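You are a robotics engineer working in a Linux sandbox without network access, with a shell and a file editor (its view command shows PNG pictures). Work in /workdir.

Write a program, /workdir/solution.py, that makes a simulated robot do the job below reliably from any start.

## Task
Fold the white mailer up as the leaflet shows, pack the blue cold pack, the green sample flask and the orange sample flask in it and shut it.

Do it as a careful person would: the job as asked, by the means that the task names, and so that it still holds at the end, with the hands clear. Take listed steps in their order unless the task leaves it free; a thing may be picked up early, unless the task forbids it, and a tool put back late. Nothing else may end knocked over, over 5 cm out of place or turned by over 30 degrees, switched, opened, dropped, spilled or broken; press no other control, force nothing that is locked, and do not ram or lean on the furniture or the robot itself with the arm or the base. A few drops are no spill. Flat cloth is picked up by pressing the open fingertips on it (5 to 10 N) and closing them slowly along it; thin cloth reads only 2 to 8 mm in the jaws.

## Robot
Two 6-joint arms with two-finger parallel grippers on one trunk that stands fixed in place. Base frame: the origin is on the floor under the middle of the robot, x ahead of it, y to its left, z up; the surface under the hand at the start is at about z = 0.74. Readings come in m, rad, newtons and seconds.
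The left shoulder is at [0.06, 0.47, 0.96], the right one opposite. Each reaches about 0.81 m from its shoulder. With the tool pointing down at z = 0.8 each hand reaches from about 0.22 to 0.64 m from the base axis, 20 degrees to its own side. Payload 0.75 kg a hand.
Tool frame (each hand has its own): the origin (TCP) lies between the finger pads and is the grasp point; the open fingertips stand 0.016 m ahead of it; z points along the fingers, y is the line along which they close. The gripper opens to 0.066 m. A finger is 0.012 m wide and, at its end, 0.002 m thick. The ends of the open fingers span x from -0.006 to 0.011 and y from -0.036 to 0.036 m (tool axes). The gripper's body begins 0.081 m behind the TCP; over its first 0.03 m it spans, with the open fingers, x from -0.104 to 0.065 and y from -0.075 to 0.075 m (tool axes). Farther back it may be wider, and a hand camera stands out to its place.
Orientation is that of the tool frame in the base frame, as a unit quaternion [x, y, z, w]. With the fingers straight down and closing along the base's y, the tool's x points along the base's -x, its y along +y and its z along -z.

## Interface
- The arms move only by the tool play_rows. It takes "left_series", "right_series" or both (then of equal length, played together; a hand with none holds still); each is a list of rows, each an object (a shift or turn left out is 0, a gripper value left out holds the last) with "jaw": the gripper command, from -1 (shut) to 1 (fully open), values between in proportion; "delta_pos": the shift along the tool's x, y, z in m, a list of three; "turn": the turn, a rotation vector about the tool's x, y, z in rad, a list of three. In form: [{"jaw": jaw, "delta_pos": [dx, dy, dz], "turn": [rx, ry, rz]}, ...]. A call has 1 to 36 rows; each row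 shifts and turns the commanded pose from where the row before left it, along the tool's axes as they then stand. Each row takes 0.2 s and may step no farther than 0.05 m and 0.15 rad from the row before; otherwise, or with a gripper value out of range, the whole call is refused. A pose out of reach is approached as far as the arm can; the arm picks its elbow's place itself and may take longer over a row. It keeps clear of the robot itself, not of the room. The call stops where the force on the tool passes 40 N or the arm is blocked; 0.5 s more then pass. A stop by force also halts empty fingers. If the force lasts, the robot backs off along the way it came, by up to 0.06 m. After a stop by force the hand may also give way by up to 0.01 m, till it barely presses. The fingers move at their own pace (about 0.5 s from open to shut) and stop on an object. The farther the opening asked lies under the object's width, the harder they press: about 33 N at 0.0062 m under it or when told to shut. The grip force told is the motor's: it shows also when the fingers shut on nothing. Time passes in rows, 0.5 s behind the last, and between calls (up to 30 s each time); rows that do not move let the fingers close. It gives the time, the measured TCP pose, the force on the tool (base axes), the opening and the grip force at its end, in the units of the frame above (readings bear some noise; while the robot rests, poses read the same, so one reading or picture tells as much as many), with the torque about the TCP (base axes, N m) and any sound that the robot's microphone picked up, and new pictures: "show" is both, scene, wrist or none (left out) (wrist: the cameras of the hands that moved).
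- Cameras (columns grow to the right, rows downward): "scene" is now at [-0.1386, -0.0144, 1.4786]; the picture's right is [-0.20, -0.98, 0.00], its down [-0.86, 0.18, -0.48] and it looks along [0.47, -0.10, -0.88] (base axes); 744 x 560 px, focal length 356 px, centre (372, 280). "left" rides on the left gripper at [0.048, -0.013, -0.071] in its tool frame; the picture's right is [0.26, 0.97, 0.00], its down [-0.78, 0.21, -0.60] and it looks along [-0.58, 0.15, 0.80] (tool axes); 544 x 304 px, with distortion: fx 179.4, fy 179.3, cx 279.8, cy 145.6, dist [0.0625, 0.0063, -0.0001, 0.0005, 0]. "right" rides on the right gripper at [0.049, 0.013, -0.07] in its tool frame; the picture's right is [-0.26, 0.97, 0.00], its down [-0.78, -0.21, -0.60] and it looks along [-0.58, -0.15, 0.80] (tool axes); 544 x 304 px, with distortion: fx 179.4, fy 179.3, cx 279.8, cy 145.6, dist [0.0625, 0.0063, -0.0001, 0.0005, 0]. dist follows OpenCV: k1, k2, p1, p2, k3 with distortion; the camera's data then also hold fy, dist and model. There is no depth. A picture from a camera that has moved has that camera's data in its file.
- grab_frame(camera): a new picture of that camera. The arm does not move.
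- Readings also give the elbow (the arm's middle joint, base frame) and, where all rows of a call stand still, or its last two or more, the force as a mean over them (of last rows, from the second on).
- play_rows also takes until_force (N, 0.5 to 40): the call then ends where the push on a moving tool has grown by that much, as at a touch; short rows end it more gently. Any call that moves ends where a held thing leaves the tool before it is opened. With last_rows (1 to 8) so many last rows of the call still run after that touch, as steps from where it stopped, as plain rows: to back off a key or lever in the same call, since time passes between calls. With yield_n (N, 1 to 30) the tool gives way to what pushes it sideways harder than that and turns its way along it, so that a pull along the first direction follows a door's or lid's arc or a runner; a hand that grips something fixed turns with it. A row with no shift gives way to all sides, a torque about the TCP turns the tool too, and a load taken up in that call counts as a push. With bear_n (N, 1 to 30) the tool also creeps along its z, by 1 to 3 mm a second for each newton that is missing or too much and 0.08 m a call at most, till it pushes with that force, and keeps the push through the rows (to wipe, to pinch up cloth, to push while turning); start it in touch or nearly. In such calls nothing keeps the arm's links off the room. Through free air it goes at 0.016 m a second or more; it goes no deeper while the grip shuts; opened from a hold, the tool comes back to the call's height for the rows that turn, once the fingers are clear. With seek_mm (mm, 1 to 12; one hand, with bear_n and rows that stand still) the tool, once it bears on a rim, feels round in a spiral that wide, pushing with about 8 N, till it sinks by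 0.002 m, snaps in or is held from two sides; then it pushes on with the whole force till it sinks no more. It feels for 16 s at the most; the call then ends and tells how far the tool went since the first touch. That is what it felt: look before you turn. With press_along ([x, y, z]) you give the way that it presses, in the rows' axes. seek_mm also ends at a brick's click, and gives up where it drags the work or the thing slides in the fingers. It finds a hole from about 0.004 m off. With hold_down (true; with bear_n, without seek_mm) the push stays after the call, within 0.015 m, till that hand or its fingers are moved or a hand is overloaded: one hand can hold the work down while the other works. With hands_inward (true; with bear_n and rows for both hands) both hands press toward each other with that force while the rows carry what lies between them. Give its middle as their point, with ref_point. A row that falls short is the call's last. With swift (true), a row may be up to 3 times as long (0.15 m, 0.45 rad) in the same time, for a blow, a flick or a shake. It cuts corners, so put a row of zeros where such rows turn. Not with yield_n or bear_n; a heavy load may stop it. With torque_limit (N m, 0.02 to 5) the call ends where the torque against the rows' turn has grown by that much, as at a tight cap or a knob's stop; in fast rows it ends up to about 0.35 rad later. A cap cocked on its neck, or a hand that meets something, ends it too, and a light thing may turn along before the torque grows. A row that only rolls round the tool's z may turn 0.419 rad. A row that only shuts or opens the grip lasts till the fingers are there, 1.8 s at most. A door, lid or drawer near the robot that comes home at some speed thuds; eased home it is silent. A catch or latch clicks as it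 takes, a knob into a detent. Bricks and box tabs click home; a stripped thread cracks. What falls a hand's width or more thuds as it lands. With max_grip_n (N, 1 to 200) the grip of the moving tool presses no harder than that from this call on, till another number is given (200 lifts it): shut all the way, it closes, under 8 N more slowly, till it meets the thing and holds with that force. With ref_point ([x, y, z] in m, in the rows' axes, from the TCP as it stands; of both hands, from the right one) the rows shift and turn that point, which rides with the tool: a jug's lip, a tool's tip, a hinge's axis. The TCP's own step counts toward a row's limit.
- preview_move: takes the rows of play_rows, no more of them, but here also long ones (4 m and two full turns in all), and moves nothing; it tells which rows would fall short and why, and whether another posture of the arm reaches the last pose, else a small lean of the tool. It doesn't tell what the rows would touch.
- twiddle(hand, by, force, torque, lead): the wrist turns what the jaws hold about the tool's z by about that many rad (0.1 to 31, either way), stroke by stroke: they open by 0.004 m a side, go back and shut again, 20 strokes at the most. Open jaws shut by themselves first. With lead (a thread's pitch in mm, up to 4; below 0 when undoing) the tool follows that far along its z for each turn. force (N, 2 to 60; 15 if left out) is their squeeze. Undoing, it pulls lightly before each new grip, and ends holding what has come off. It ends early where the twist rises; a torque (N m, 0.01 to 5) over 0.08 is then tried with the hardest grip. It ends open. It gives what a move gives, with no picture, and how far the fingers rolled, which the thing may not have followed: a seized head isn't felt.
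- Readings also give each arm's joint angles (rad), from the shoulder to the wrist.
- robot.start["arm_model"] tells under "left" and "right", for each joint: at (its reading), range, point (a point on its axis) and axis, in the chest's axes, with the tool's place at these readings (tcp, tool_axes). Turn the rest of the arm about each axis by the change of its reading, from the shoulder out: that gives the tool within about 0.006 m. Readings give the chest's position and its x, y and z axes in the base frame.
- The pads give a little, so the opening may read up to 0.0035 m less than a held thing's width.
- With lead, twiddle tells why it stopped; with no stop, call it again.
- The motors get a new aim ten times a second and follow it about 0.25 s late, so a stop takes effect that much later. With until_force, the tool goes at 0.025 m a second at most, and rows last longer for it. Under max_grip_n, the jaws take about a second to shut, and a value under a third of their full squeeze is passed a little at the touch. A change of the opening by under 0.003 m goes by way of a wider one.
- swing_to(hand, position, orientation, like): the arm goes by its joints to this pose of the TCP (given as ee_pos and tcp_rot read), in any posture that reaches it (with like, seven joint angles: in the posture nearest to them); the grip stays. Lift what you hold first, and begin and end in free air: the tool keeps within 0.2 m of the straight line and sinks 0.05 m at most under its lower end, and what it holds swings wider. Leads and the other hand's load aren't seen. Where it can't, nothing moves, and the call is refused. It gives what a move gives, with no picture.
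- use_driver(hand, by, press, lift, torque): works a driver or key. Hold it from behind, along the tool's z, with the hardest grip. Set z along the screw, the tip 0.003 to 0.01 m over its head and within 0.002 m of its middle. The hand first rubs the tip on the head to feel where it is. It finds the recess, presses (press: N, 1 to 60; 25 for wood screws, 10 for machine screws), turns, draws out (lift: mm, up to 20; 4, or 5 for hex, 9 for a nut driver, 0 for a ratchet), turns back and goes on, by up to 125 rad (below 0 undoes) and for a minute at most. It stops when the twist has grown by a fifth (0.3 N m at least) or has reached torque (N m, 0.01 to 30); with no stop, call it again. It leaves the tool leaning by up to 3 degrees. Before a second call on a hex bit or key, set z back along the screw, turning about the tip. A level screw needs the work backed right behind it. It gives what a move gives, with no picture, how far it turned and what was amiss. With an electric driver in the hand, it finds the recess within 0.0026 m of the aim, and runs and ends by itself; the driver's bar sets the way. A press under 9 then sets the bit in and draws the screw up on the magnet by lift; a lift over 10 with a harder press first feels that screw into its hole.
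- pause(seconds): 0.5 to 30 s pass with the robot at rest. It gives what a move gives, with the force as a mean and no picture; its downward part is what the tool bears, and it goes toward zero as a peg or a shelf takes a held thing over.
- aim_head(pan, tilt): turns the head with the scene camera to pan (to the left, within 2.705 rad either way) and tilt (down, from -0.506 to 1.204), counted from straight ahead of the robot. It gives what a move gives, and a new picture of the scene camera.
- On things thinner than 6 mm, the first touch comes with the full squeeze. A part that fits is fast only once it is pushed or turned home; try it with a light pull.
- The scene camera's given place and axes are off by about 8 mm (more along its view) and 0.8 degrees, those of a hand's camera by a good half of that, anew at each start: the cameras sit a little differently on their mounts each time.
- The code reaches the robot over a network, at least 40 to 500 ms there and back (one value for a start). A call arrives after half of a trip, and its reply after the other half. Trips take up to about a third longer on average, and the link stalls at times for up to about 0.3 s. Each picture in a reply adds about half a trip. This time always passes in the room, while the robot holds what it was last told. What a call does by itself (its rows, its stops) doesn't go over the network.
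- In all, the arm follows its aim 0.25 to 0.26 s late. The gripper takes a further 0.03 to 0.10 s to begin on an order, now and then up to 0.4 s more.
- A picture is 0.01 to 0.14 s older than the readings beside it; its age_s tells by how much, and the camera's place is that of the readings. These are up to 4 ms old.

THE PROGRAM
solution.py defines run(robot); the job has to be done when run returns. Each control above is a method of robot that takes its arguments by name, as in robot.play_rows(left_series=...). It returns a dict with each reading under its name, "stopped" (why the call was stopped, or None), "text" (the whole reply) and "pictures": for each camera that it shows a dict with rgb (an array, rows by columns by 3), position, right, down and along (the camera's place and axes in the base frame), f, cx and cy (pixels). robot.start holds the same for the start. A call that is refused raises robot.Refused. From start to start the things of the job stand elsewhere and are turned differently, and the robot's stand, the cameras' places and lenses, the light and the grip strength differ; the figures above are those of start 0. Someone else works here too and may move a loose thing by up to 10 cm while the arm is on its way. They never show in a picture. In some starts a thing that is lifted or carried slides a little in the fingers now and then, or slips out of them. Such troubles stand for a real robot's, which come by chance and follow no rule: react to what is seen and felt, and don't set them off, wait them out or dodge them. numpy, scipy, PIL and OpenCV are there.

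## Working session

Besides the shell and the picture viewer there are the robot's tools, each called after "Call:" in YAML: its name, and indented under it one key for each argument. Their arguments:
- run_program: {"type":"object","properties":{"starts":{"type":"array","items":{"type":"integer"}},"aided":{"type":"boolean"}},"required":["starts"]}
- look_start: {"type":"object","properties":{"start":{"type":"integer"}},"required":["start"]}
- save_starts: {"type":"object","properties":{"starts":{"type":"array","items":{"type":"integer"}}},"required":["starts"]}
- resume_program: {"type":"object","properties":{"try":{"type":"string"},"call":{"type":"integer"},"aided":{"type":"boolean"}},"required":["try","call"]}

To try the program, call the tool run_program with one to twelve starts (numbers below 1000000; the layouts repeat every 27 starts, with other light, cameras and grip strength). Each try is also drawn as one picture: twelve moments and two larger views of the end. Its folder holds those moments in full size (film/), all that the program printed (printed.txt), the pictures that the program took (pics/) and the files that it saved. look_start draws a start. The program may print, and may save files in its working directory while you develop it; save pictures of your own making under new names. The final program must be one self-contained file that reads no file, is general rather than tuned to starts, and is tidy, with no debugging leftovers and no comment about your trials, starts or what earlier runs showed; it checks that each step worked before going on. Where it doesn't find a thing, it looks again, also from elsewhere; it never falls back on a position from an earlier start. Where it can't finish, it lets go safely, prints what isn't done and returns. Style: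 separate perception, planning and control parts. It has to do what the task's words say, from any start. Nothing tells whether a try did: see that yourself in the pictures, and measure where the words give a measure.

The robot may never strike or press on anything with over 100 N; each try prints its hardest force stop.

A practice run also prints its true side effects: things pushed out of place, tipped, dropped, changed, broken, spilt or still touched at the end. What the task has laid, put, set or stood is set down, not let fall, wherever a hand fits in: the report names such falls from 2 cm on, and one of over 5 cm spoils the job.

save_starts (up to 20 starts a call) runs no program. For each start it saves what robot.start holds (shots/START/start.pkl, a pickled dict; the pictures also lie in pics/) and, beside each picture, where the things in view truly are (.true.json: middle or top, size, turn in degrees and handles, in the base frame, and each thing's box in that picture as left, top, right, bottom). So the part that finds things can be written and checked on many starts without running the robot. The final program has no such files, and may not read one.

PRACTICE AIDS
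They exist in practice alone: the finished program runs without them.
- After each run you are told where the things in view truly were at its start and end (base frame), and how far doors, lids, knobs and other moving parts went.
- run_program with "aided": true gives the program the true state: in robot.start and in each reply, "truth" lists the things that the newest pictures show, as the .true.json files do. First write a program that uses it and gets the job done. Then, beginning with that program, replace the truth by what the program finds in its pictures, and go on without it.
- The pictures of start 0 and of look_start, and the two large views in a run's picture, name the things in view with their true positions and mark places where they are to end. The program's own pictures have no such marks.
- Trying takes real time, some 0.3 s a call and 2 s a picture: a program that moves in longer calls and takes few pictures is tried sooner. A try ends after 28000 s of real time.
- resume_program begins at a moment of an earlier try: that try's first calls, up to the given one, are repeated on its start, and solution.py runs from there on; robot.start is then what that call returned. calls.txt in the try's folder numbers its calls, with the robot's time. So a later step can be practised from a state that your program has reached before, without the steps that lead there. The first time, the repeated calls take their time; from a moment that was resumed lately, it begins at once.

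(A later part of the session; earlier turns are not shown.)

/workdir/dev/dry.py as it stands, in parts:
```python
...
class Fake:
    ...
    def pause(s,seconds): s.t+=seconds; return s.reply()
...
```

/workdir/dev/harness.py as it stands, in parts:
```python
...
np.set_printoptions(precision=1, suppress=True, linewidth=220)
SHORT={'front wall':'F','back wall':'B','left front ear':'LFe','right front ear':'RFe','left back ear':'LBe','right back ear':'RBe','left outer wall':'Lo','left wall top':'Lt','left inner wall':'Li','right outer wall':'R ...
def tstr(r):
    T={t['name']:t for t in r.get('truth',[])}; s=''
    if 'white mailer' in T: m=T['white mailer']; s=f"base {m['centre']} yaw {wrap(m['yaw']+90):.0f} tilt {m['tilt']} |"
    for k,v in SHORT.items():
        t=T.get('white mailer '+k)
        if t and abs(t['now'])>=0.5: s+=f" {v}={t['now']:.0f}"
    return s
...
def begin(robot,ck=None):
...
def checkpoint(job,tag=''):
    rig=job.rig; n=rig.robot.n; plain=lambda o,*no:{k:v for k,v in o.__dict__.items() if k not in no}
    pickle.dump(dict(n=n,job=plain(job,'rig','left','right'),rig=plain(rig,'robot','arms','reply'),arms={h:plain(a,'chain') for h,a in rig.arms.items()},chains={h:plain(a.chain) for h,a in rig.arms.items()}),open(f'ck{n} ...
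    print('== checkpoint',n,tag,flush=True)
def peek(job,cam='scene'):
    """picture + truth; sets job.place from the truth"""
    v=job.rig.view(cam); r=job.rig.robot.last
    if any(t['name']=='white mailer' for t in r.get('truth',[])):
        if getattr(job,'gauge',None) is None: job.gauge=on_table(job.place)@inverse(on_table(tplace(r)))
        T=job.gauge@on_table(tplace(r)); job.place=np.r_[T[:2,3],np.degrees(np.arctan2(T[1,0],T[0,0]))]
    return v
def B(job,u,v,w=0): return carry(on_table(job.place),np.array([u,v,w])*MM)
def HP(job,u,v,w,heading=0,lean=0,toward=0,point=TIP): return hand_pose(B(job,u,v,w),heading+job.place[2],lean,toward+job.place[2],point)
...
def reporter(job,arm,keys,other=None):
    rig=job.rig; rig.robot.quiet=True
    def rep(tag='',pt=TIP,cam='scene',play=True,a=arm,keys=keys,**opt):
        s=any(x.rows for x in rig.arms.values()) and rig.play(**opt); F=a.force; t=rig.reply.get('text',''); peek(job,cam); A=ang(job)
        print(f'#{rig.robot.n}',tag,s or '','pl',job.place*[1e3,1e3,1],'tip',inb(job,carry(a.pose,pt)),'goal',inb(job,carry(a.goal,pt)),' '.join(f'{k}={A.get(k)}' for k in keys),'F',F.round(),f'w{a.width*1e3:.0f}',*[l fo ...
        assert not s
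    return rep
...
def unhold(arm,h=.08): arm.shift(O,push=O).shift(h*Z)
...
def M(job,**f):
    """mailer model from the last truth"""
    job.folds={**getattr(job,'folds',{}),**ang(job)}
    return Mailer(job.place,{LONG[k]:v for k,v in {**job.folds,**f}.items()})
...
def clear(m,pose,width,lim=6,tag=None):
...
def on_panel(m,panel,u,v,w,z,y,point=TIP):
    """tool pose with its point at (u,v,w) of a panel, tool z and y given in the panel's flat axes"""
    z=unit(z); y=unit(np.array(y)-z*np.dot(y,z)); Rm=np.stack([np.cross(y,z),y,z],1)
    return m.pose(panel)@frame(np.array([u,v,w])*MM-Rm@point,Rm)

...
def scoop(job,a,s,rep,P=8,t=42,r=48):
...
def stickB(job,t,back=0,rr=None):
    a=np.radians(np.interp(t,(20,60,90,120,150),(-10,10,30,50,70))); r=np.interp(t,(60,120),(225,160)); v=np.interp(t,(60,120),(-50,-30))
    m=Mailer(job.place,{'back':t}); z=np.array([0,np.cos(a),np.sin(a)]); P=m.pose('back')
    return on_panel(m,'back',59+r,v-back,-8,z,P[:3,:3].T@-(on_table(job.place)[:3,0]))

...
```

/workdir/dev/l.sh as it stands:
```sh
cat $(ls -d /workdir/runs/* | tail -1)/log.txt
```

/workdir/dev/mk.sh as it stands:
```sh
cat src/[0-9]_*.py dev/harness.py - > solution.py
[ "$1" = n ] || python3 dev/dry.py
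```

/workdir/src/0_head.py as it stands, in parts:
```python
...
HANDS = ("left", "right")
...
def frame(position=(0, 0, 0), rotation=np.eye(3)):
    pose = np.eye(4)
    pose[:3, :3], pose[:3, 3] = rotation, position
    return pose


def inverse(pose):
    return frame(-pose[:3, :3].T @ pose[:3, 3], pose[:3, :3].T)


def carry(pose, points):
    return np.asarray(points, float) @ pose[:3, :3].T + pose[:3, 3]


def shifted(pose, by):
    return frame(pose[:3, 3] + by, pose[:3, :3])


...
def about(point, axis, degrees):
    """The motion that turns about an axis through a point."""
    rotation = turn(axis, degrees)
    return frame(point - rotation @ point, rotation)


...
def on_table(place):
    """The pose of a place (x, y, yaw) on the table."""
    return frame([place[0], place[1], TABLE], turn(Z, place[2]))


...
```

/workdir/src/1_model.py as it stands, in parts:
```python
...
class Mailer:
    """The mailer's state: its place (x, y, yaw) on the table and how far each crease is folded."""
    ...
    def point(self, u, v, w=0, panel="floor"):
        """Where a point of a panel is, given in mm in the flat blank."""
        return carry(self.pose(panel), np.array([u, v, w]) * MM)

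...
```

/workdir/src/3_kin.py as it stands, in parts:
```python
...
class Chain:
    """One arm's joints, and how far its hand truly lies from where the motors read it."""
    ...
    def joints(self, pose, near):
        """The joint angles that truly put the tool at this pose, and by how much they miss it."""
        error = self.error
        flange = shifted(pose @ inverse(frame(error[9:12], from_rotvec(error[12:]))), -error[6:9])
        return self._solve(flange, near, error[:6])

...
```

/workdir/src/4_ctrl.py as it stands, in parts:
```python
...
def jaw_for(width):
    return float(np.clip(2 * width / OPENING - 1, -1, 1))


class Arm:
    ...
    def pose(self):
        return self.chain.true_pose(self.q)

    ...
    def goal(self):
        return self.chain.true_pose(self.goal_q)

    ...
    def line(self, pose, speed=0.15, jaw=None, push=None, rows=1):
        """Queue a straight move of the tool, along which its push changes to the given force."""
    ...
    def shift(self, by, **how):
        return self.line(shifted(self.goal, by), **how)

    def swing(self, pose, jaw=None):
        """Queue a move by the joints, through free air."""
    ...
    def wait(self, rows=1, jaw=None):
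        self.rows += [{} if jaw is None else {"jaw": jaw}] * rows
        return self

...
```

```bash
cd /workdir; sh dev/l.sh | cut -c1-250
```

```text
#26 t0 grab scene base [0.295, -0.243, 0.741] yaw -2 tilt 0 | 
#28 held  pl [ 300.6 -241.1   -1.8] tip [  2.4 -23.5   1.5] goal [  0.  -20.2   3. ] Lo=0.0 Lt=-0.0 Li=None F [ 2.  0. 16.] w66
#32 at edge  pl [ 300.4 -242.7   -2.1] tip [ -6.5 245.9  -0.5] goal [ -1.4 250.1  -0.8] Lo=0.2 Lt=-0.1 Li=-0.1 F [-8. 26. 16.] w66
#34 8  pl [ 300.4 -242.9   -2.1] tip [ -6.4 245.1  14.1] goal [ -1.4 249.1  20.9] Lo=2.1 Lt=3.6 Li=3.4 F [ 2.  6. -6.] w66
      depth 0.20890379872773224
#36 2  pl [ 300.4 -242.9   -2.1] tip [ -6.6 245.6   3.8] goal [ -1.4 250.3   4.7] Lo=-0.0 Lt=1.5 Li=1.6 F [2. 6. 5.] w66
      depth -0.35925455593877054
#38 off  pl [ 300.4 -242.9   -2.1] tip [ -2.4 260.7   0.6] goal [ -1.5 260.8   5. ] Lo=0.0 Lt=1.1 Li=1.2 F [  6. -12.  -6.] w66
      gap 3.085277255269303
#44 at edge  pl [ 300.4 -242.9   -2.1] tip [  1.  250.4   0.2] goal [ -0.  246.    0.1] Lo=0.0 Lt=1.1 Li=1.2 F [-4. 17. 11.] w66
#46 up  pl [ 300.4 -243.1   -2. ] tip [ -3.1 241.2  11.7] goal [  0.6 243.2  12. ] Lo=4.7 Lt=2.9 Li=2.6 F [ 6. -7. -6.] w66
#48 in  pl [ 300.4 -243.1   -2. ] tip [ -1.7 229.5  15.5] goal [  0.6 232.5  11.6] Lo=6.8 Lt=3.7 Li=3.3 F [ 1. -2.  3.] w66
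#50 shut  pl [ 299.6 -241.3   -1.8] tip [ -1.6 204.9  40.7] goal [  2.1 208.6  36.1] Lo=8.6 Lt=13.8 Li=16.6 F [-0. -4.  2.] w2
#52 free  pl [ 300.6 -240.1   -1.8] tip [ -1.9 204.2  40.6] goal [  1.2 207.4  36.1] Lo=7.9 Lt=13.9 Li=18.2 F [-0. -3.  3.] w2
== checkpoint 53 
#55 moved  pl [ 302.6 -228.9   -0.1] tip [ -2.  203.9  47.6] goal [ -4.1 207.9  40.6] Lo=9.5 Lt=11.8 Li=17.3 F [ 2. -1.  4.] w2
base [0.297, -0.231, 0.744] yaw 0 tilt 1 | F=0 B=-1 RFe=1 RBe=0 Lo=10 Lt=12 Li=17 Ro=1
#57 presented  pl [ 295.8 -224.3    0.3] tip [-13.5 203.4  77.2] goal [-12.4 203.4  75.6] Lo=9.4 Lt=12.1 Li=17.9 F [ 5. -7. -6.] w2
base [0.29, -0.226, 0.775] yaw 0 tilt 16 | F=2 B=-1 RFe=1 RBe=0 Lo=9 Lt=12 Li=18 []
#60 laid  pl [ 299.7 -219.1    1.5] tip [286.1 -67.   64.2] goal [277.5 -63.3  50.6] B=2.9 lid=2.7 flap=0.2 Lo=-0.4 F [ 7. -2.  5.] w0
base [0.294, -0.221, 0.758] yaw 2 tilt 8 | B=3 LFe=1 RBe=0 Lt=1 Li=6 lid=3 Rw=1
#62 held  pl [ 299.5 -218.3    1.2] tip [  2.1 151.3   5.8] goal [  3.6 151.3   3. ] B=8.5 lid=6.2 flap=0.8 Lo=5.3 F [-3.  5. 18.] w66
base [0.294, -0.22, 0.753] yaw 1 tilt 6 | F=1 B=8 LFe=5 LBe=4 Lo=5 Lt=2 Li=6 lid=6 Rw=1 flap=1
#64 35  pl [ 300.7 -218.1    1.5] tip [250.6 -57.7 114.2] goal [247.3 -51.6 122.8] B=19.2 lid=13.3 flap=1.3 Lo=6.8 F [12. -1. -8.] w0
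   clear 35 f+/table 0; f+/left outer -1; f+/left top -1; f+/left inner -1; f-/table 0; f-/left outer -1; f-/left top -1; f-/left inner 1; mount/table 17
#66 55  pl [ 300.5 -218.4    1.2] tip [199.5 -52.6 173.3] goal [196.2 -48.8 180.4] B=40.8 lid=13.6 flap=1.3 Lo=4.4 F [11. -2. -6.] w0
   clear 55 f+/table 0; f+/left outer -1; f+/left top -0; f+/left inner 2; f-/table 0; f-/left outer -1; f-/left top -0; f-/left inner 3; mount/table 17
#68 72  pl [ 300.4 -218.5    1.7] tip [136.6 -48.1 195.6] goal [133.3 -46.9 200.2] B=62.6 lid=9.9 flap=1.3 Lo=3.6 F [10. -2. -6.] w0
   clear 72 f+/table 0; f+/left outer -1; f+/left top 0; f+/left inner 3; f-/table 0; f-/left outer -1; f-/left top 1; f-/left inner 4; mount/table 17
#70 90  pl [ 300.5 -218.9    1.8] tip [ 69.5 -39.3 190.1] goal [ 68.3 -39.8 194. ] B=82.3 lid=8.5 flap=1.2 Lo=0.3 F [10.  1. -6.] w0
   clear 90 f+/table 0; f+/left outer -1; f+/left top 3; f-/table 0; f-/left outer -1; f-/left top 4; mount/table 17
#72 110  pl [ 300.5 -218.9    1.8] tip [ 10.6 -32.6 162.5] goal [  9.5 -33.3 165.3] B=103.4 lid=8.1 flap=1.1 Lo=-0.1 F [ 9.  0. -5.] w0
   clear 110 f+/table 0; f+/left outer -1; f+/left top 4; f-/table 0; f-/left outer -1; f-/left top 5; mount/table 17
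#74 130  pl [ 300.5 -218.9    1.8] tip [-34.8 -29.5 127.4] goal [-36.6 -30.  130.2] B=124.0 lid=7.3 flap=1.0 Lo=-0.1 F [ 8.  2. -4.] w0
   clear 130 f+/table 0; f+/left outer -1; f+/left top 4; f-/table 0; f-/left outer -1; f-/left top 5; mount/table 17
#76 145  pl [ 299.6 -218.8    1.4] tip [-61.9 -31.   99.3] goal [-65.5 -30.5 101.1] B=136.4 lid=10.6 flap=1.0 Lo=-0.1 F [ 8.  2. -2.] w0
   clear 145 f+/table 0; f+/left outer -1; f+/left top 4; f-/table 0; f-/left back ear 6; f-/left outer -1; f-/left top 5; mount/table 17
#78 155  pl [ 298.6 -219.3    0.9] tip [-73.8 -30.5  79.6] goal [-80.7 -30.3  77.7] B=139.6 lid=20.5 flap=-2.4 Lo=-0.1 F [ 7. -1.  5.] w0
   clear 155 f+/table 0; f+/left outer -1; f+/left top 4; f-/table 0; f-/left outer -1; f-/left top 4; mount/table 17
#80 rest  pl [ 298.5 -219.5    0.5] tip [140.7 -42.5 195.2] goal [141.6 -45.6 199.5] B=75.1 lid=7.0 flap=-1.2 Lo=-0.1 F [-8.  1.  4.] w0
#82 again  pl [ 297.5 -219.6    0.6] tip [-74.5 -29.1  79.8] goal [-81.1 -29.8  77.7] B=138.6 lid=22.1 flap=-3.5 Lo=-0.1 F [ 6. -1.  6.] w0
#85 rest after dwell  pl [ 297.5 -219.5    0.5] tip [140.  -43.7 195.1] goal [141.3 -46.5 199.5] B=82.0 lid=8.5 flap=-1.1 Lo=-0.1 F [-8.  0.  3.] w0
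== checkpoint 85 
```

View /workdir/runs/053_start13/film.png

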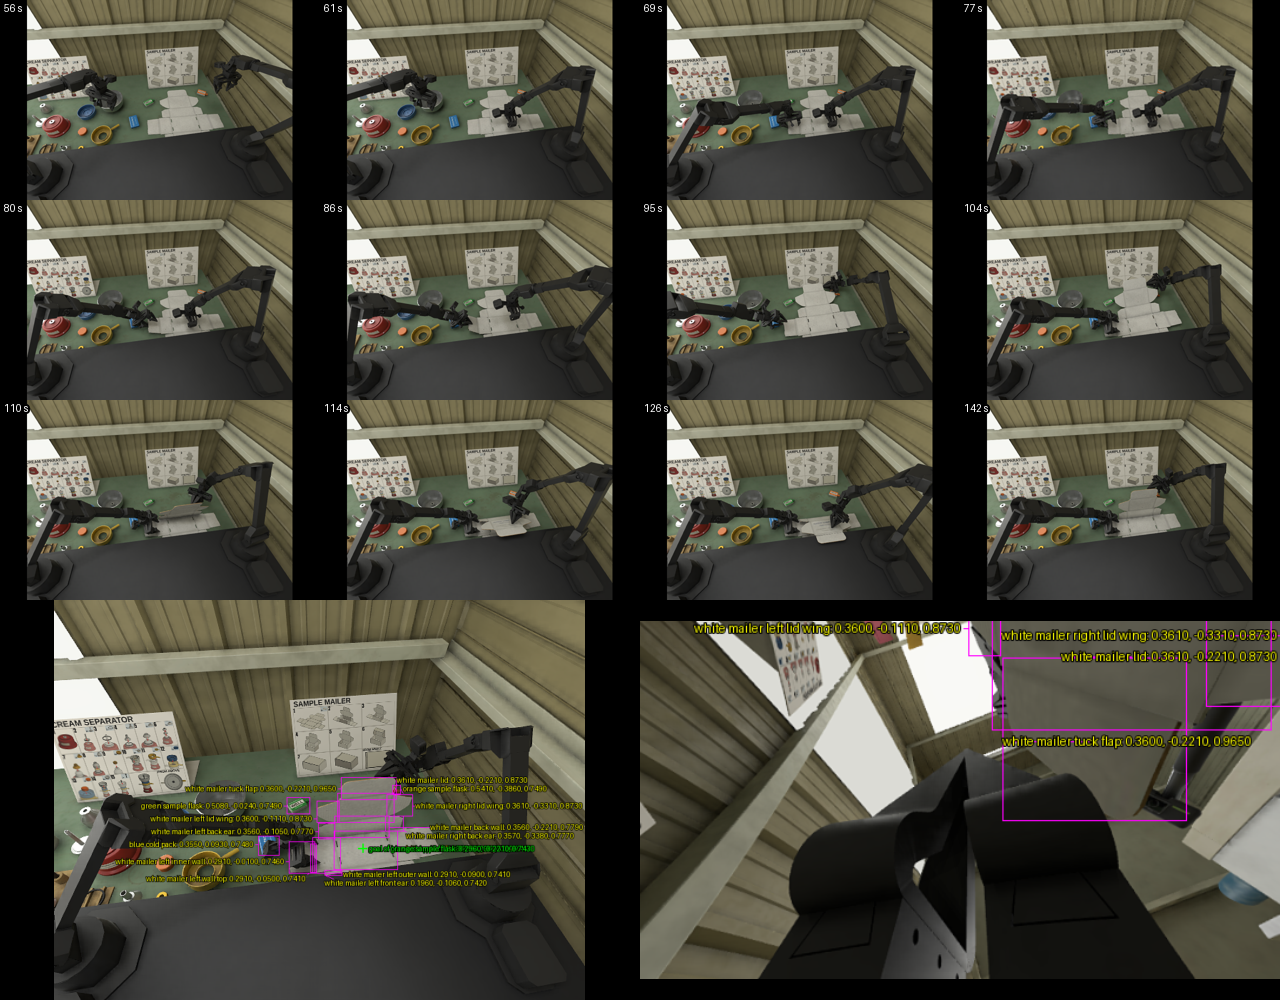

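```bash
cd /workdir
cp tmp/r.py tmp/r_AB.py
cat >> dev/harness.py <<'E'
def cs(d): return np.cos(np.radians(d)),np.sin(np.radians(d))
def tipped(place,deg): return about(carry(on_table(place),[.059,0,0]),on_table(place)[:3,1],deg)
def truthp(job,name): return [t['centre'] for t in job.rig.robot.last.get('truth',[]) if name in t['name']]
E
cat > tmp/r.py <<'E'
def run(robot):
    job=begin(robot,'/workdir/runs/053_start13/ck85.pkl'); rig=job.rig; L,R=job.left,job.right; DRY='DRY' in globals()
    if DRY: job.folds={'B':82,'lid':3}
    peek(job); rep=reporter(job,R,('B','lid','flap','F'))
    R.line(stickB(job,70,70)); unhold(L); rep('free'); pl=job.place.copy(); m=M(job)
    g=on_panel(m,'flap',283,-50,1.5,(0.2,1,0),Z); print(g[:3,0])
    R.line(shifted(g,-.055*g[:3,2]),jaw=1).line(g,.1).wait(2,jaw=-1); rep('flap')
    S=np.array([.31,-.215,0]); rel=inverse(on_table(pl))@g
    for k in np.linspace(0,1,8)[1:]:
        p=pl+k*(S-pl); R.line(tipped(p,45*k)@on_table(p)@rel)
    c,n=cs(35); gF=lambda f,t: tipped(S,t)@on_panel(Mailer(S,{'front':f}),'front',-100,55,1.5,(c,-n,0),-Z); g=gF(0,45); print(g[:3,0])
    L.swing(shifted(g,-.07*g[:3,2]),jaw=1); rep('tipped'); print(tstr(rig.robot.last),truthp(job,'front wall'),carry(tipped(S,45),Mailer(S).point(-96.5,0,1.5)))
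    rep=reporter(job,L,('B','lid','flap','F'))
    L.line(g,.1).wait(2,jaw=-1); rep('F'); clear(M(job),L.goal,0,tag='pinch')
    R.wait(2,jaw=1).shift(-.06*R.goal[:3,2]).shift(.05*Z); rep('let go'); print(tstr(rig.robot.last))
    for f,t in ((25,33),(50,20),(75,8),(95,0),(112,0)):
        L.line(gF(f,t),push=-Z*3*f/100); rep(f); print(tstr(rig.robot.last)); clear(M(job,F=f),L.goal,0,tag=f)
    rig.robot.pause(seconds=8)
    L.line(gF(72,0),push=O); rep('back'); L.wait(2,jaw=jaw_for(.04)).shift(-.06*L.goal[:3,2]); rep('rest'); print(tstr(rig.robot.last))
    checkpoint(job)
E
sh dev/mk.sh < tmp/r.py; grep -v '^#\|^$' tmp/dry/log.txt
```

```text
         ~~~~~~~~^^^
  File "solution.py", line 926, in run
    L.swing(shifted(g,-.07*g[:3,2]),jaw=1); rep('tipped'); print(tstr(rig.robot.last),truthp(job,'front wall'),carry(tipped(S,45),Mailer(S).point(-96.5,0,1.5)))
    ~~~~~~~^^^^^^^^^^^^^^^^^^^^^^^^^^^^^^^
  File "solution.py", line 570, in swing
    raise Trouble(f"the {self.hand} hand cannot reach {pose[:3, 3].round(3)}")
sol.Trouble: the left hand cannot reach [ 0.2 -0.1  0.9]

[-0.1  0.2 -1. ]
[-0.4 -0.8  0.4]
```

```bash
cd /workdir; cat > dev/off.py <<'E'
"""offline access to the code with a checkpoint's calibration"""
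import sys,pickle,numpy as np,glob
src=''.join(open(f).read() for f in sorted(glob.glob('/workdir/src/[0-9]_*.py')))+open('/workdir/dev/harness.py').read()
exec(compile(src,'all','exec'),globals())
d=pickle.load(open('/workdir/runs/053_start13/ck85.pkl','rb')); CH={}
for h in HANDS: CH[h]=Chain.__new__(Chain); CH[h].__dict__.update(d['chains'][h])
def sols(h,pose):
    c=CH[h]; out=[]; reach=pose[:3,3]-.2*pose[:3,2]-c.shoulder; hd=np.arctan2(reach[1],reach[0])
    for r4 in (-1.5,0,1.5):
        for p in (-1,1):
            for r6 in (-2,0,2):
                q,m=c.joints(pose,np.array([hd,.4,1.3,r4,p,r6]))
                if m<.001 and q[2]>0 and not any(abs(q-o).max()<.05 for o in out): out.append(q)
    return out
E
python3 - <<'E'
exec(open('/workdir/dev/off.py').read()); np.set_printoptions(precision=2)
print(CH['left'].limits.T)
S=np.array([.31,-.215,0]); c,n=cs(35)
for y in (Z,-Z):
  gF=lambda f,t: tipped(S,t)@on_panel(Mailer(S,{'front':f}),'front',-100,55,1.5,(c,-n,0),y)
  g=gF(0,45); print(sols('left',shifted(g,-.07*g[:3,2])))
  for f,t in ((0,45),(25,33),(50,20),(75,8),(95,0),(112,0)): print(f,sols('left',gF(f,t)), clear(Mailer(S,{'front':f,'back':82}),gF(f,t),0) if t<10 else '')
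E
```

```text
[[-3.05 -1.82  0.03 -3.05 -1.83 -3.05]
 [ 3.05  1.22  3.11  3.05  2.2   3.05]]
[]
0 [array([ 1.43,  0.78,  1.31, -1.2 ,  0.57,  0.52]), array([ 1.43,  0.78,  1.31,  1.94, -0.54, -2.63])] 
25 [array([ 1.38,  0.77,  1.28, -0.78,  0.49,  0.23]), array([ 1.38,  0.77,  1.28,  2.37, -0.45, -2.91])] 
50 [array([ 1.33,  0.8 ,  1.24, -0.31,  0.46, -0.11]), array([ 1.33,  0.8 ,  1.24,  2.83, -0.42,  3.03])] 
75 [array([ 1.25,  0.86,  1.17, -2.95, -0.48,  2.65]), array([ 1.25,  0.86,  1.17,  0.19,  0.52, -0.49])] ['f-/front -1', 'f-/left front ear 5']
95 [array([ 1.17,  0.94,  1.06, -2.63, -0.63,  2.44]), array([ 1.17,  0.94,  1.06,  0.51,  0.66, -0.7 ])] ['f+/front -1', 'f+/left front ear -1', 'f-/front -1', 'f-/left front ear -1']
112 [array([ 1.07,  1.09,  0.81, -2.39, -0.92,  2.4 ]), array([ 1.07,  1.09,  0.81,  0.76,  0.96, -0.74])] ['f+/front -1', 'f+/left front ear -1', 'f-/front -1', 'f-/left front ear -1', 'rail/left wing 6']
[array([ 1.49,  0.56,  1.58,  1.87, -0.57,  0.64])]
0 [array([ 1.42,  0.77,  1.35, -1.24,  0.56, -2.58]), array([ 1.42,  0.77,  1.35,  1.9 , -0.52,  0.56])] 
25 [array([ 1.38,  0.76,  1.32, -0.81,  0.46, -2.87]), array([ 1.38,  0.76,  1.32,  2.33, -0.42,  0.27])] 
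50 [array([ 1.32,  0.78,  1.29, -0.32,  0.42,  3.04]), array([ 1.32,  0.78,  1.29,  2.82, -0.39, -0.1 ])] 
75 [array([ 1.25,  0.84,  1.22, -2.93, -0.45, -0.52]), array([1.25, 0.84, 1.22, 0.22, 0.49, 2.62])] ['f+/front -1', 'f+/left front ear 3']
95 [array([ 1.17,  0.93,  1.11, -2.6 , -0.6 , -0.74]), array([1.17, 0.93, 1.11, 0.55, 0.63, 2.4 ])] ['f+/front -1', 'f+/left front ear -1', 'f-/front -1', 'f-/left front ear -1']
112 [array([ 1.07,  1.06,  0.88, -2.36, -0.89, -0.79]), array([1.07, 1.06, 0.88, 0.78, 0.93, 2.36])] ['f+/front -1', 'f+/left front ear -1', 'f-/front -1', 'f-/left front ear -1']
```

```bash
cd /workdir; sed -i 's/hd=np.arctan2(reach\[1\],reach\[0\])/hd=np.arctan2(reach[1],reach[0])*c.axes[0][2]/' dev/off.py; sed -i "s/(c,-n,0),-Z)/(c,-n,0),Z)/" tmp/r.py; sh dev/mk.sh < tmp/r.py; grep -v '^#\|^$' tmp/dry/log.txt
```

```text
dry ok, sim s 31
[-0.1  0.2 -1. ]
[ 0.4  0.8 -0.4]
 [] [ 0.3 -0.2  0.9]
   clear pinch rail/PLATE 14
   clear 25 
   clear 50 
   clear 75 
   clear 95 f-/front -1; f-/left front ear -1
   clear 112 f-/front -1; f-/left front ear -1; rail/lid 6; rail/left back ear 3; rail/left wing -1
== checkpoint 111 
```

```bash
cd /workdir; sed -i "s/(112,0)/(107,0)/" tmp/r.py; sh dev/mk.sh n < tmp/r.py
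```

```text
(no output)
```

Call:
resume_program:
  try: "053_start13"
  call: 85
  aided: true

```text
start 13: the program ran to its end; ended at 182 s after 26 calls; force stops 0; side effects: none; picture: runs/054_start13/film.png
truly, at the start (base frame, m): white mailer middle [0.295, -0.243, 0.741], turned -92.0 degrees; blue cold pack middle [0.355, 0.093, 0.748], turned 11.0 degrees; white mailer inside top [0.299, -0.243, 0.743], turned -92.0 degrees; green sample flask middle [0.508, -0.024, 0.749], turned -65.0 degrees; orange sample flask middle [0.545, -0.453, 0.749], turned -124.0 degrees; white mailer right back ear middle [0.386, -0.362, 0.741], turned to 0.0 degrees (shut 90.0, open 0.0); white mailer right lid wing middle [0.482, -0.359, 0.741], turned to 0.0 degrees (shut 90.0, open 0.0); white mailer left inner wall middle [0.303, -0.031, 0.741], turned to 0.0 degrees (shut 90.0, open 0.0); white mailer left wall top middle [0.301, -0.071, 0.741], turned to 0.0 degrees (shut 90.0, open 0.0); white mailer left outer wall middle [0.3, -0.112, 0.741], turned to -0.0 degrees (shut 90.0, open 0.0); white mailer right wall top middle [0.289, -0.414, 0.741], turned to 0.0 degrees (shut 90.0, open 0.0); white mailer right outer wall middle [0.291, -0.374, 0.741], turned to -0.0 degrees (shut 90.0, open 0.0); white mailer right inner wall middle [0.288, -0.455, 0.741], turned to 0.0 degrees (shut 90.0, open 0.0); white mailer back wall middle [0.392, -0.246, 0.741], turned to -0.0 degrees (shut 90.0, open 0.0); white mailer lid middle [0.487, -0.249, 0.741], turned to -0.0 degrees (shut 90.0, open 0.0); white mailer left front ear middle [0.204, -0.123, 0.741], turned to -0.0 degrees (shut 90.0, open 0.0)
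truly, at the end (base frame, m): white mailer middle [0.302, -0.219, 0.742], turned -90.0 degrees; blue cold pack middle [0.355, 0.093, 0.748], turned 11.0 degrees; white mailer inside top [0.306, -0.219, 0.743], turned -90.0 degrees; green sample flask middle [0.508, -0.024, 0.749], turned -65.0 degrees; orange sample flask middle [0.541, -0.386, 0.749], turned -124.0 degrees; white mailer left front ear middle [0.206, -0.103, 0.742], turned to 1.1 degrees (shut 90.0, open 0.0); white mailer right lid wing middle [0.428, -0.328, 0.856], turned to -0.6 degrees (shut 90.0, open 0.0); white mailer tuck flap middle [0.467, -0.217, 0.938], turned to 1.1 degrees (shut 90.0, open 0.0); white mailer left outer wall middle [0.301, -0.088, 0.742], turned to 0.0 degrees (shut 90.0, open 0.0); white mailer front wall middle [0.206, -0.219, 0.742], turned to 0.1 degrees (shut 90.0, open 0.0); white mailer left wall top middle [0.301, -0.047, 0.742], turned to 1.1 degrees (shut 90.0, open 0.0); white mailer left inner wall middle [0.301, -0.007, 0.747], turned to 6.7 degrees (shut 90.0, open 0.0); white mailer lid middle [0.427, -0.218, 0.856], turned to 5.6 degrees (shut 90.0, open 0.0); white mailer left back ear middle [0.38, -0.102, 0.772], turned to -1.1 degrees (shut 90.0, open 0.0); white mailer back wall middle [0.381, -0.218, 0.773], turned to 57.9 degrees (shut 90.0, open 0.0); white mailer right back ear middle [0.382, -0.334, 0.772], turned to -1.1 degrees (shut 90.0, open 0.0)
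truly, parts that move: white mailer right back ear turns from 90 (shut) to 0 (open) degrees: 0 at the start, -1.2 to 0.4 on the way, -1.1 at the end; white mailer right lid wing turns from 90 (shut) to 0 (open) degrees: 0 at the start, -0.6 to 1 on the way, -0.6 at the end; white mailer left inner wall turns from 90 (shut) to 0 (open) degrees: 0 at the start, -0.1 to 19.3 on the way, 6.7 at the end; white mailer left wall top turns from 90 (shut) to 0 (open) degrees: 0 at the start, -0.1 to 14.2 on the way, 1.1 at the end; white mailer left outer wall turns from 90 (shut) to 0 (open) degrees: -0 at the start, -0.6 to 9.8 on the way, 0 at the end; white mailer right wall top turns from 90 (shut) to 0 (open) degrees: 0 at the start, 0 to 0 on the way, 0 at the end; white mailer right outer wall turns from 90 (shut) to 0 (open) degrees: -0 at the start, -0.3 to 0.8 on the way, -0.3 at the end; white mailer right inner wall turns from 90 (shut) to 0 (open) degrees: 0 at the start, 0 to 0 on the way, 0 at the end
```

```bash
cd /workdir; sh dev/l.sh | cut -c1-250
```

```text
#86 t0 grab scene base [0.292, -0.224, 0.742] yaw 1 tilt 0 | B=82 LFe=1 LBe=-1 RBe=-1 Lt=2 Li=7 lid=8 Rw=1 flap=-1 
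#88 free  pl [ 297.6 -222.7    1.4] tip [ 140.1 -114.7  195.6] goal [ 140.8 -116.6  199.5] B=81.8 lid=8.2 flap=-1.2 F=None F [-7.  2.  3.] w0
[-0.   0.2 -1. ]
#90 flap  pl [ 296.6 -222.7    1.4] tip [ 70.8 -47.5 221.6] goal [ 71.4 -50.  224.7] B=81.9 lid=7.8 flap=-1.1 F=None F [ 5. -2. -1.] w2
[ 0.4  0.8 -0.4]
#92 tipped  pl [ 308.7 -216.8    0.3] tip [226.7 -46.9 144.8] goal [227.  -49.6 150.8] B=45.3 lid=5.6 flap=1.1 F=0.2 F [-7. -0.  5.] w2
base [0.303, -0.219, 0.751] yaw 0 tilt 9 | B=45 LFe=1 RBe=-1 Lt=1 Li=7 lid=6 Rw=1 flap=1 [[0.208, -0.219, 0.766]] [ 0.3 -0.2  0.9]
#94 F  pl [ 309.  -216.8    0.4] tip [-49.8  57.8 114. ] goal [-50.9  57.2 113.5] B=45.3 lid=5.6 flap=1.1 F=0.2 F [-2. 12.  2.] w0
   clear pinch rail/PLATE 14
#96 let go  pl [ 307.7 -216.8    0.3] tip [-48.3  57.4 114.2] goal [-49.7  57.1 113.5] B=57.9 lid=5.6 flap=1.1 F=0.1 F [-1. 12.  2.] w0
base [0.302, -0.219, 0.742] yaw 0 tilt 0 | B=58 LFe=1 LBe=-1 Lt=1 Li=7 lid=6 Rw=-1 flap=1
#98 25  pl [ 307.7 -216.8    0.3] tip [-56.5  61.5  93.6] goal [-58.2  57.1 100.3] B=57.9 lid=5.6 flap=1.1 F=0.1 F [-1. -0. -6.] w0
base [0.302, -0.219, 0.742] yaw 0 tilt 0 | B=58 LFe=1 LBe=-1 RBe=-1 Lt=1 Li=7 lid=6 Rw=-1 flap=1
   clear 25 
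#100 50  pl [ 307.7 -216.8    0.3] tip [-59.8  61.2  76.9] goal [-62.7  57.2  80.3] B=57.9 lid=5.6 flap=1.1 F=0.1 F [-3. 13.  1.] w0
base [0.302, -0.219, 0.742] yaw 0 tilt 0 | B=58 LFe=1 LBe=-1 RBe=-1 Lt=1 Li=7 lid=6 Rw=-1 flap=1
   clear 50 
#102 75  pl [ 307.7 -216.8    0.3] tip [-57.1  63.5  52.7] goal [-60.   57.1  58.6] B=57.9 lid=5.6 flap=1.1 F=0.1 F [-4. 13.  3.] w0
base [0.302, -0.219, 0.742] yaw 0 tilt 0 | B=58 LFe=1 LBe=-1 Lt=1 Li=7 lid=6 Rw=-1 flap=1
   clear 75 f-/front 0; f-/left front ear 4
#104 95  pl [ 307.7 -216.8    0.3] tip [-48.7  64.2  34.9] goal [-52.7  57.1  42.4] B=57.9 lid=5.6 flap=1.1 F=0.1 F [-6. 12.  2.] w0
base [0.302, -0.219, 0.742] yaw 0 tilt 0 | B=58 LFe=1 LBe=-1 Lt=1 Li=7 lid=6 Rw=-1 flap=1
   clear 95 f+/front 1; f+/left front ear 1; f-/front -1; f-/left front ear -1
#106 107  pl [ 307.7 -216.8    0.3] tip [-39.8  65.1  31. ] goal [-44.3  57.1  40.7] B=57.9 lid=5.6 flap=1.1 F=0.1 F [-8. 14.  4.] w0
base [0.302, -0.219, 0.742] yaw 0 tilt 0 | B=58 LFe=1 LBe=-1 Lt=1 Li=7 lid=6 Rw=-1 flap=1
   clear 107 f+/front 1; f+/left front ear 1; f-/front -1; f-/left front ear -1
#109 back  pl [ 307.7 -216.8    0.3] tip [-52.3  57.5  52.4] goal [-69.   57.2  40.5] B=57.9 lid=5.6 flap=1.1 F=0.1 F [  7. -11.   2.] w0
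#111 rest  pl [ 307.7 -216.8    0.3] tip [-84.3  91.8  85.3] goal [-84.   91.7  87.2] B=57.9 lid=5.6 flap=1.1 F=0.1 F [  4. -11.  -4.] w40
base [0.302, -0.219, 0.742] yaw 0 tilt 0 | B=58 LFe=1 LBe=-1 RBe=-1 Lt=1 Li=7 lid=6 Rw=-1 flap=1
== checkpoint 111 
```

```bash
cd /workdir
cat >> dev/harness.py <<'E'
def noseup(S,p,lift=0): return on_table(S)@frame([-.05*p/45,0,lift])@about(np.array([.3165,0,0]),Y,p)
def gF(S,f,p,v=-45,a=0,r=42):
    c,n=cs(a); return noseup(S,p)@inverse(on_table(S))@on_panel(Mailer(S,{'front':f}),'front',-59-r,v,1.5,(c,n,0),Z)
E
cat > tmp/r.py <<'E'
def run(robot):
    job=begin(robot,'/workdir/runs/053_start13/ck53.pkl'); rig=job.rig; L,R=job.left,job.right; DRY='DRY' in globals()
    peek(job); rep=reporter(job,L,('Lo','Lt','Li','F','B','lid'))
    rel=inverse(on_table(job.place))@L.pose; S=np.array([.31,-.215,0])
    L.shift(.015*Z)
    for p in (0,15,30,45): L.line(noseup(S,p,.012)@rel)
    g=gF(S,0,45); print(g[:3,0]); R.swing(shifted(g,-.07*g[:3,2]),jaw=1); rep('presented'); print(tstr(rig.robot.last),truthp(job,'front wall'),carry(noseup(S,45),[-.0965,0,0])*1e3,R.goal_q)
    rep=reporter(job,R,('Lo','Lt','Li','F','B','lid'))
    R.line(g,.1).wait(2,jaw=-1); rep('F')
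    L.wait(2,jaw=jaw_for(.04)).shift(-.06*L.goal[:3,2]); rep('let go'); print(tstr(rig.robot.last))
    L.swing(HP(job,0,290,90,0,28,-90),jaw=1)
    for f,p in ((15,38),(35,27),(60,15),(90,0),(110,0),(125,0),(137,0)):
        R.line(gF(S,f,p),push=-Z*3*(p<1)); rep(f); print(tstr(rig.robot.last),R.goal_q); clear(Mailer(S,{'front':f}),R.goal,0,tag=f)
    rig.robot.pause(seconds=10)
    R.line(gF(S,110,0)).line(gF(S,90,0)); rep('back'); print(tstr(rig.robot.last))
    checkpoint(job)
    scoop(job,L,1,reporter(job,L,('Lo','Lt','Li','F')),t=48)
    R.wait(2,jaw=jaw_for(.04)).shift(.08*Z,push=O); rep('rest'); print(tstr(rig.robot.last))
    checkpoint(job)
E
sh dev/mk.sh < tmp/r.py; grep -v '^#\|^$' tmp/dry/log.txt
```

```text
         ~~~~~~~~^^^
  File "solution.py", line 924, in run
    g=gF(S,0,45); print(g[:3,0]); R.swing(shifted(g,-.07*g[:3,2]),jaw=1); rep('presented'); print(tstr(rig.robot.last),truthp(job,'front wall'),carry(noseup(S,45),[-.0965,0,0])*1e3,R.goal_q)
                                  ~~~~~~~^^^^^^^^^^^^^^^^^^^^^^^^^^^^^^^
  File "solution.py", line 570, in swing
    raise Trouble(f"the {self.hand} hand cannot reach {pose[:3, 3].round(3)}")
sol.Trouble: the right hand cannot reach [ 0.2 -0.3  1.1]

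[0. 1. 0.]
```

```bash
cd /workdir; python3 - <<'E'
exec(open('/workdir/dev/off.py').read()); np.set_printoptions(precision=2)
S=np.array([.31,-.215,0])
for v,a in ((-45,0),(0,0),(20,0),(0,15),(-45,20)):
  print(v,a)
  g=gF(S,0,45,v,a); print(g[:3,3],sols('right',shifted(g,-.06*g[:3,2])))
  for f,p in ((0,45),(15,38),(35,27),(60,15),(90,0),(110,0),(125,0),(137,0)): print(f,[q for q in sols('right',gF(S,f,p,v,a)) if q[4]>0])
E
```

```text
-45 0
[ 0.27 -0.26  1.05] [array([ 1.43, -0.5 ,  2.13,  2.35, -1.4 , -0.11]), array([ 1.43, -0.49,  2.13, -0.79,  1.46,  3.03])]
0 [array([ 1.24, -0.44,  2.23, -0.81,  1.21,  3.01])]
15 [array([ 1.22, -0.42,  2.26, -0.67,  1.18,  2.96])]
35 [array([ 1.19, -0.37,  2.35, -0.53,  1.06,  2.95])]
60 [array([ 1.04, -0.2 ,  2.4 , -0.31,  0.86,  2.74])]
90 [array([ 0.82,  0.17,  2.36, -0.  ,  0.64,  2.33])]
110 [array([0.63, 0.36, 2.11, 0.25, 1.  , 1.97])]
125 [array([0.54, 0.55, 1.9 , 0.32, 1.28, 1.86])]
137 [array([0.49, 0.71, 1.73, 0.36, 1.49, 1.82])]
0 0
[ 0.27 -0.22  1.05] [array([ 1.46, -0.34,  2.01,  2.35, -1.39, -0.07])]
0 []
15 [array([ 1.28, -0.28,  2.14, -0.68,  1.2 ,  3.03])]
35 [array([ 1.25, -0.22,  2.22, -0.54,  1.08,  3.02])]
60 [array([ 1.12, -0.08,  2.27, -0.31,  0.89,  2.82])]
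90 [array([ 0.91,  0.25,  2.23, -0.  ,  0.7 ,  2.43])]
110 [array([0.73, 0.43, 1.99, 0.27, 1.04, 2.06])]
125 [array([0.63, 0.6 , 1.79, 0.36, 1.31, 1.94])]
137 [array([0.58, 0.76, 1.62, 0.42, 1.52, 1.9 ])]
20 0
[ 0.27 -0.2   1.05] [array([ 1.47, -0.28,  1.96,  2.35, -1.39, -0.06])]
0 []
15 [array([ 1.3 , -0.21,  2.08, -0.68,  1.21,  3.05])]
35 [array([ 1.27, -0.16,  2.16, -0.54,  1.09,  3.03])]
60 [array([ 1.15, -0.02,  2.21, -0.31,  0.9 ,  2.85])]
90 [array([ 0.95,  0.29,  2.17, -0.  ,  0.72,  2.46])]
110 [array([0.77, 0.46, 1.93, 0.28, 1.06, 2.1 ])]
125 [array([0.67, 0.63, 1.73, 0.38, 1.33, 1.98])]
137 [array([0.61, 0.79, 1.56, 0.44, 1.54, 1.93])]
0 15
[ 0.27 -0.22  1.05] [array([ 1.38, -0.58,  2.21,  2.39, -1.11, -0.17]), array([ 1.38, -0.58,  2.21, -0.76,  1.16,  2.97])]
0 [array([ 1.2 , -0.46,  2.27, -0.78,  0.91,  2.97])]
15 [array([ 1.18, -0.45,  2.3 , -0.62,  0.89,  2.91])]
35 [array([ 1.15, -0.39,  2.39, -0.48,  0.77,  2.89])]
60 [array([ 1.  , -0.21,  2.45, -0.14,  0.58,  2.59])]
90 [array([0.79, 0.18, 2.39, 0.46, 0.45, 1.9 ])]
110 [array([0.61, 0.37, 2.15, 0.56, 0.88, 1.74])]
125 [array([0.52, 0.55, 1.94, 0.59, 1.17, 1.73])]
137 [array([0.48, 0.71, 1.78, 0.61, 1.39, 1.75])]
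-45 20
[ 0.27 -0.27  1.05] [array([ 1.22, -0.82,  2.35,  2.5 , -1.  , -0.39]), array([ 1.22, -0.82,  2.35, -0.64,  1.06,  2.76])]
0 [array([ 1.02, -0.67,  2.41, -0.62,  0.77,  2.71])]
15 [array([ 1.01, -0.66,  2.45, -0.46,  0.77,  2.64])]
35 [array([ 0.98, -0.59,  2.55, -0.3 ,  0.67,  2.59])]
60 [array([ 0.81, -0.37,  2.61,  0.13,  0.51,  2.17])]
90 [array([0.6 , 0.11, 2.54, 0.81, 0.43, 1.38])]
110 [array([0.44, 0.31, 2.28, 0.65, 0.86, 1.5 ])]
125 [array([0.38, 0.5 , 2.07, 0.62, 1.14, 1.56])]
137 [array([0.34, 0.66, 1.91, 0.61, 1.35, 1.61])]
```

```bash
cd /workdir; sed -i "s/def gF(S,f,p,v=-45,a=0,r=42):/def gF(S,f,p,v=-35,a=0,r=42):/; s/-59-r,v,1.5,(c,n,0),Z)/-59-r,v,1.5,(c,n,0),-Z)/" dev/harness.py; sh dev/mk.sh < tmp/r.py; grep -v '^#\|^$' tmp/dry/log.txt
```

```text
dry ok, sim s 38
[ 0. -1.  0.]
 [] [ 284.5 -215.  1032. ] [ 1.5 -0.4  2.1 -0.8  1.5 -0.1]
 [ 1.2 -0.4  2.2 -0.7  1.2 -0.2]
   clear 15 
 [ 1.2 -0.3  2.3 -0.5  1.1 -0.2]
   clear 35 
 [ 1.1 -0.2  2.4 -0.3  0.9 -0.4]
   clear 60 
 [ 0.9  0.2  2.3 -0.   0.7 -0.8]
   clear 90 f+/front -1; f-/front -1
 [ 0.7  0.4  2.1  0.3  1.  -1.1]
   clear 110 f+/front -1; f-/front -1
 [ 0.6  0.6  1.9  0.3  1.3 -1.2]
   clear 125 f+/front -1; f-/front -1
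 [ 0.5  0.7  1.7  0.4  1.5 -1.3]
   clear 137 f+/front -1; f-/front -1
== checkpoint 77 
== checkpoint 90 
```

Call:
resume_program:
  try: "053_start13"
  call: 53
  aided: true

```text
start 13: the program crashed; ended at 127 s after 30 calls; force stops 1, the hardest at 43 N; side effects: cold pack is still touched; picture: runs/055_start13/film.png
truly, at the start (base frame, m): white mailer middle [0.295, -0.243, 0.741], turned -92.0 degrees; blue cold pack middle [0.355, 0.093, 0.748], turned 11.0 degrees; white mailer inside top [0.299, -0.243, 0.743], turned -92.0 degrees; green sample flask middle [0.508, -0.024, 0.749], turned -65.0 degrees; orange sample flask middle [0.545, -0.453, 0.749], turned -124.0 degrees; white mailer right back ear middle [0.386, -0.362, 0.741], turned to 0.0 degrees (shut 90.0, open 0.0); white mailer right lid wing middle [0.482, -0.359, 0.741], turned to 0.0 degrees (shut 90.0, open 0.0); white mailer left inner wall middle [0.303, -0.031, 0.741], turned to 0.0 degrees (shut 90.0, open 0.0); white mailer left wall top middle [0.301, -0.071, 0.741], turned to 0.0 degrees (shut 90.0, open 0.0); white mailer left outer wall middle [0.3, -0.112, 0.741], turned to -0.0 degrees (shut 90.0, open 0.0); white mailer right wall top middle [0.289, -0.414, 0.741], turned to 0.0 degrees (shut 90.0, open 0.0); white mailer right outer wall middle [0.291, -0.374, 0.741], turned to -0.0 degrees (shut 90.0, open 0.0); white mailer right inner wall middle [0.288, -0.455, 0.741], turned to 0.0 degrees (shut 90.0, open 0.0); white mailer back wall middle [0.392, -0.246, 0.741], turned to -0.0 degrees (shut 90.0, open 0.0); white mailer lid middle [0.487, -0.249, 0.741], turned to -0.0 degrees (shut 90.0, open 0.0); white mailer left front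 ear middle [0.204, -0.123, 0.741], turned to -0.0 degrees (shut 90.0, open 0.0)
truly, at the end (base frame, m): white mailer middle [0.343, -0.17, 0.749], turned -91.0 degrees; blue cold pack middle [0.333, 0.099, 0.748], turned 11.0 degrees; green sample flask middle [0.508, -0.024, 0.749], turned -65.0 degrees; orange sample flask middle [0.545, -0.453, 0.749], turned -124.0 degrees; white mailer left inner wall middle [0.347, 0.037, 0.787], turned to 5.4 degrees (shut 90.0, open 0.0); white mailer left wall top middle [0.347, -0.001, 0.774], turned to -1.0 degrees (shut 90.0, open 0.0); white mailer right front ear middle [0.245, -0.284, 0.743], turned to 1.4 degrees (shut 90.0, open 0.0); white mailer front wall middle [0.247, -0.168, 0.748], turned to -0.8 degrees (shut 90.0, open 0.0); white mailer left outer wall middle [0.346, -0.04, 0.764], turned to 11.7 degrees (shut 90.0, open 0.0); white mailer right outer wall middle [0.34, -0.301, 0.743], turned to 1.1 degrees (shut 90.0, open 0.0); white mailer right wall top middle [0.339, -0.341, 0.742], turned to 0.9 degrees (shut 90.0, open 0.0); white mailer left back ear middle [0.441, -0.056, 0.757], turned to -0.2 degrees (shut 90.0, open 0.0); white mailer left front ear middle [0.25, -0.051, 0.755], turned to 0.9 degrees (shut 90.0, open 0.0); white mailer right inner wall middle [0.338, -0.382, 0.742], turned to 0.9 degrees (shut 90.0, open 0.0); white mailer right back ear middle [0.435, -0.288, 0.745], turned to 0.8 degrees (shut 90.0, open 0.0); white mailer back wall middle [0.44, -0.172, 0.751], turned to 1.0 degrees (shut 90.0, open 0.0)
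truly, parts that move: white mailer right back ear turns from 90 (shut) to 0 (open) degrees: 0 at the start, 0 to 0.8 on the way, 0.8 at the end; white mailer right lid wing turns from 90 (shut) to 0 (open) degrees: 0 at the start, 0 to 0 on the way, 0 at the end; white mailer left inner wall turns from 90 (shut) to 0 (open) degrees: 0 at the start, -0.1 to 19.4 on the way, 5.4 at the end; white mailer left wall top turns from 90 (shut) to 0 (open) degrees: 0 at the start, -1 to 14.2 on the way, -1 at the end; white mailer left outer wall turns from 90 (shut) to 0 (open) degrees: -0 at the start, -0 to 20.3 on the way, 11.7 at the end; white mailer right wall top turns from 90 (shut) to 0 (open) degrees: 0 at the start, 0 to 0.9 on the way, 0.9 at the end; white mailer right outer wall turns from 90 (shut) to 0 (open) degrees: -0 at the start, -0 to 1.6 on the way, 1.1 at the end; white mailer right inner wall turns from 90 (shut) to 0 (open) degrees: 0 at the start, 0 to 0.9 on the way, 0.9 at the end
Traceback (most recent call last):
  File "solution.py", line 934, in run
    scoop(job,L,1,reporter(job,L,('Lo','Lt','Li','F')),t=48)
    ~~~~~^^^^^^^^^^^^^^^^^^^^^^^^^^^^^^^^^^^^^^^^^^^^^^^^^^^
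  File "solution.py", line 880, in scoop
    a.line(at(257,0,28),.04).shift(O,push=-4*Z); press(job,a,P,2.5); floor=(carry(a.pose,out)[2]-TABLE)*1e3
                                                 ~~~~~^^^^^^^^^^^^^
  File "solution.py", line 805, in press
    assert not job.rig.play()
           ^^^^^^^^^^^^^^^^^^
AssertionError
```

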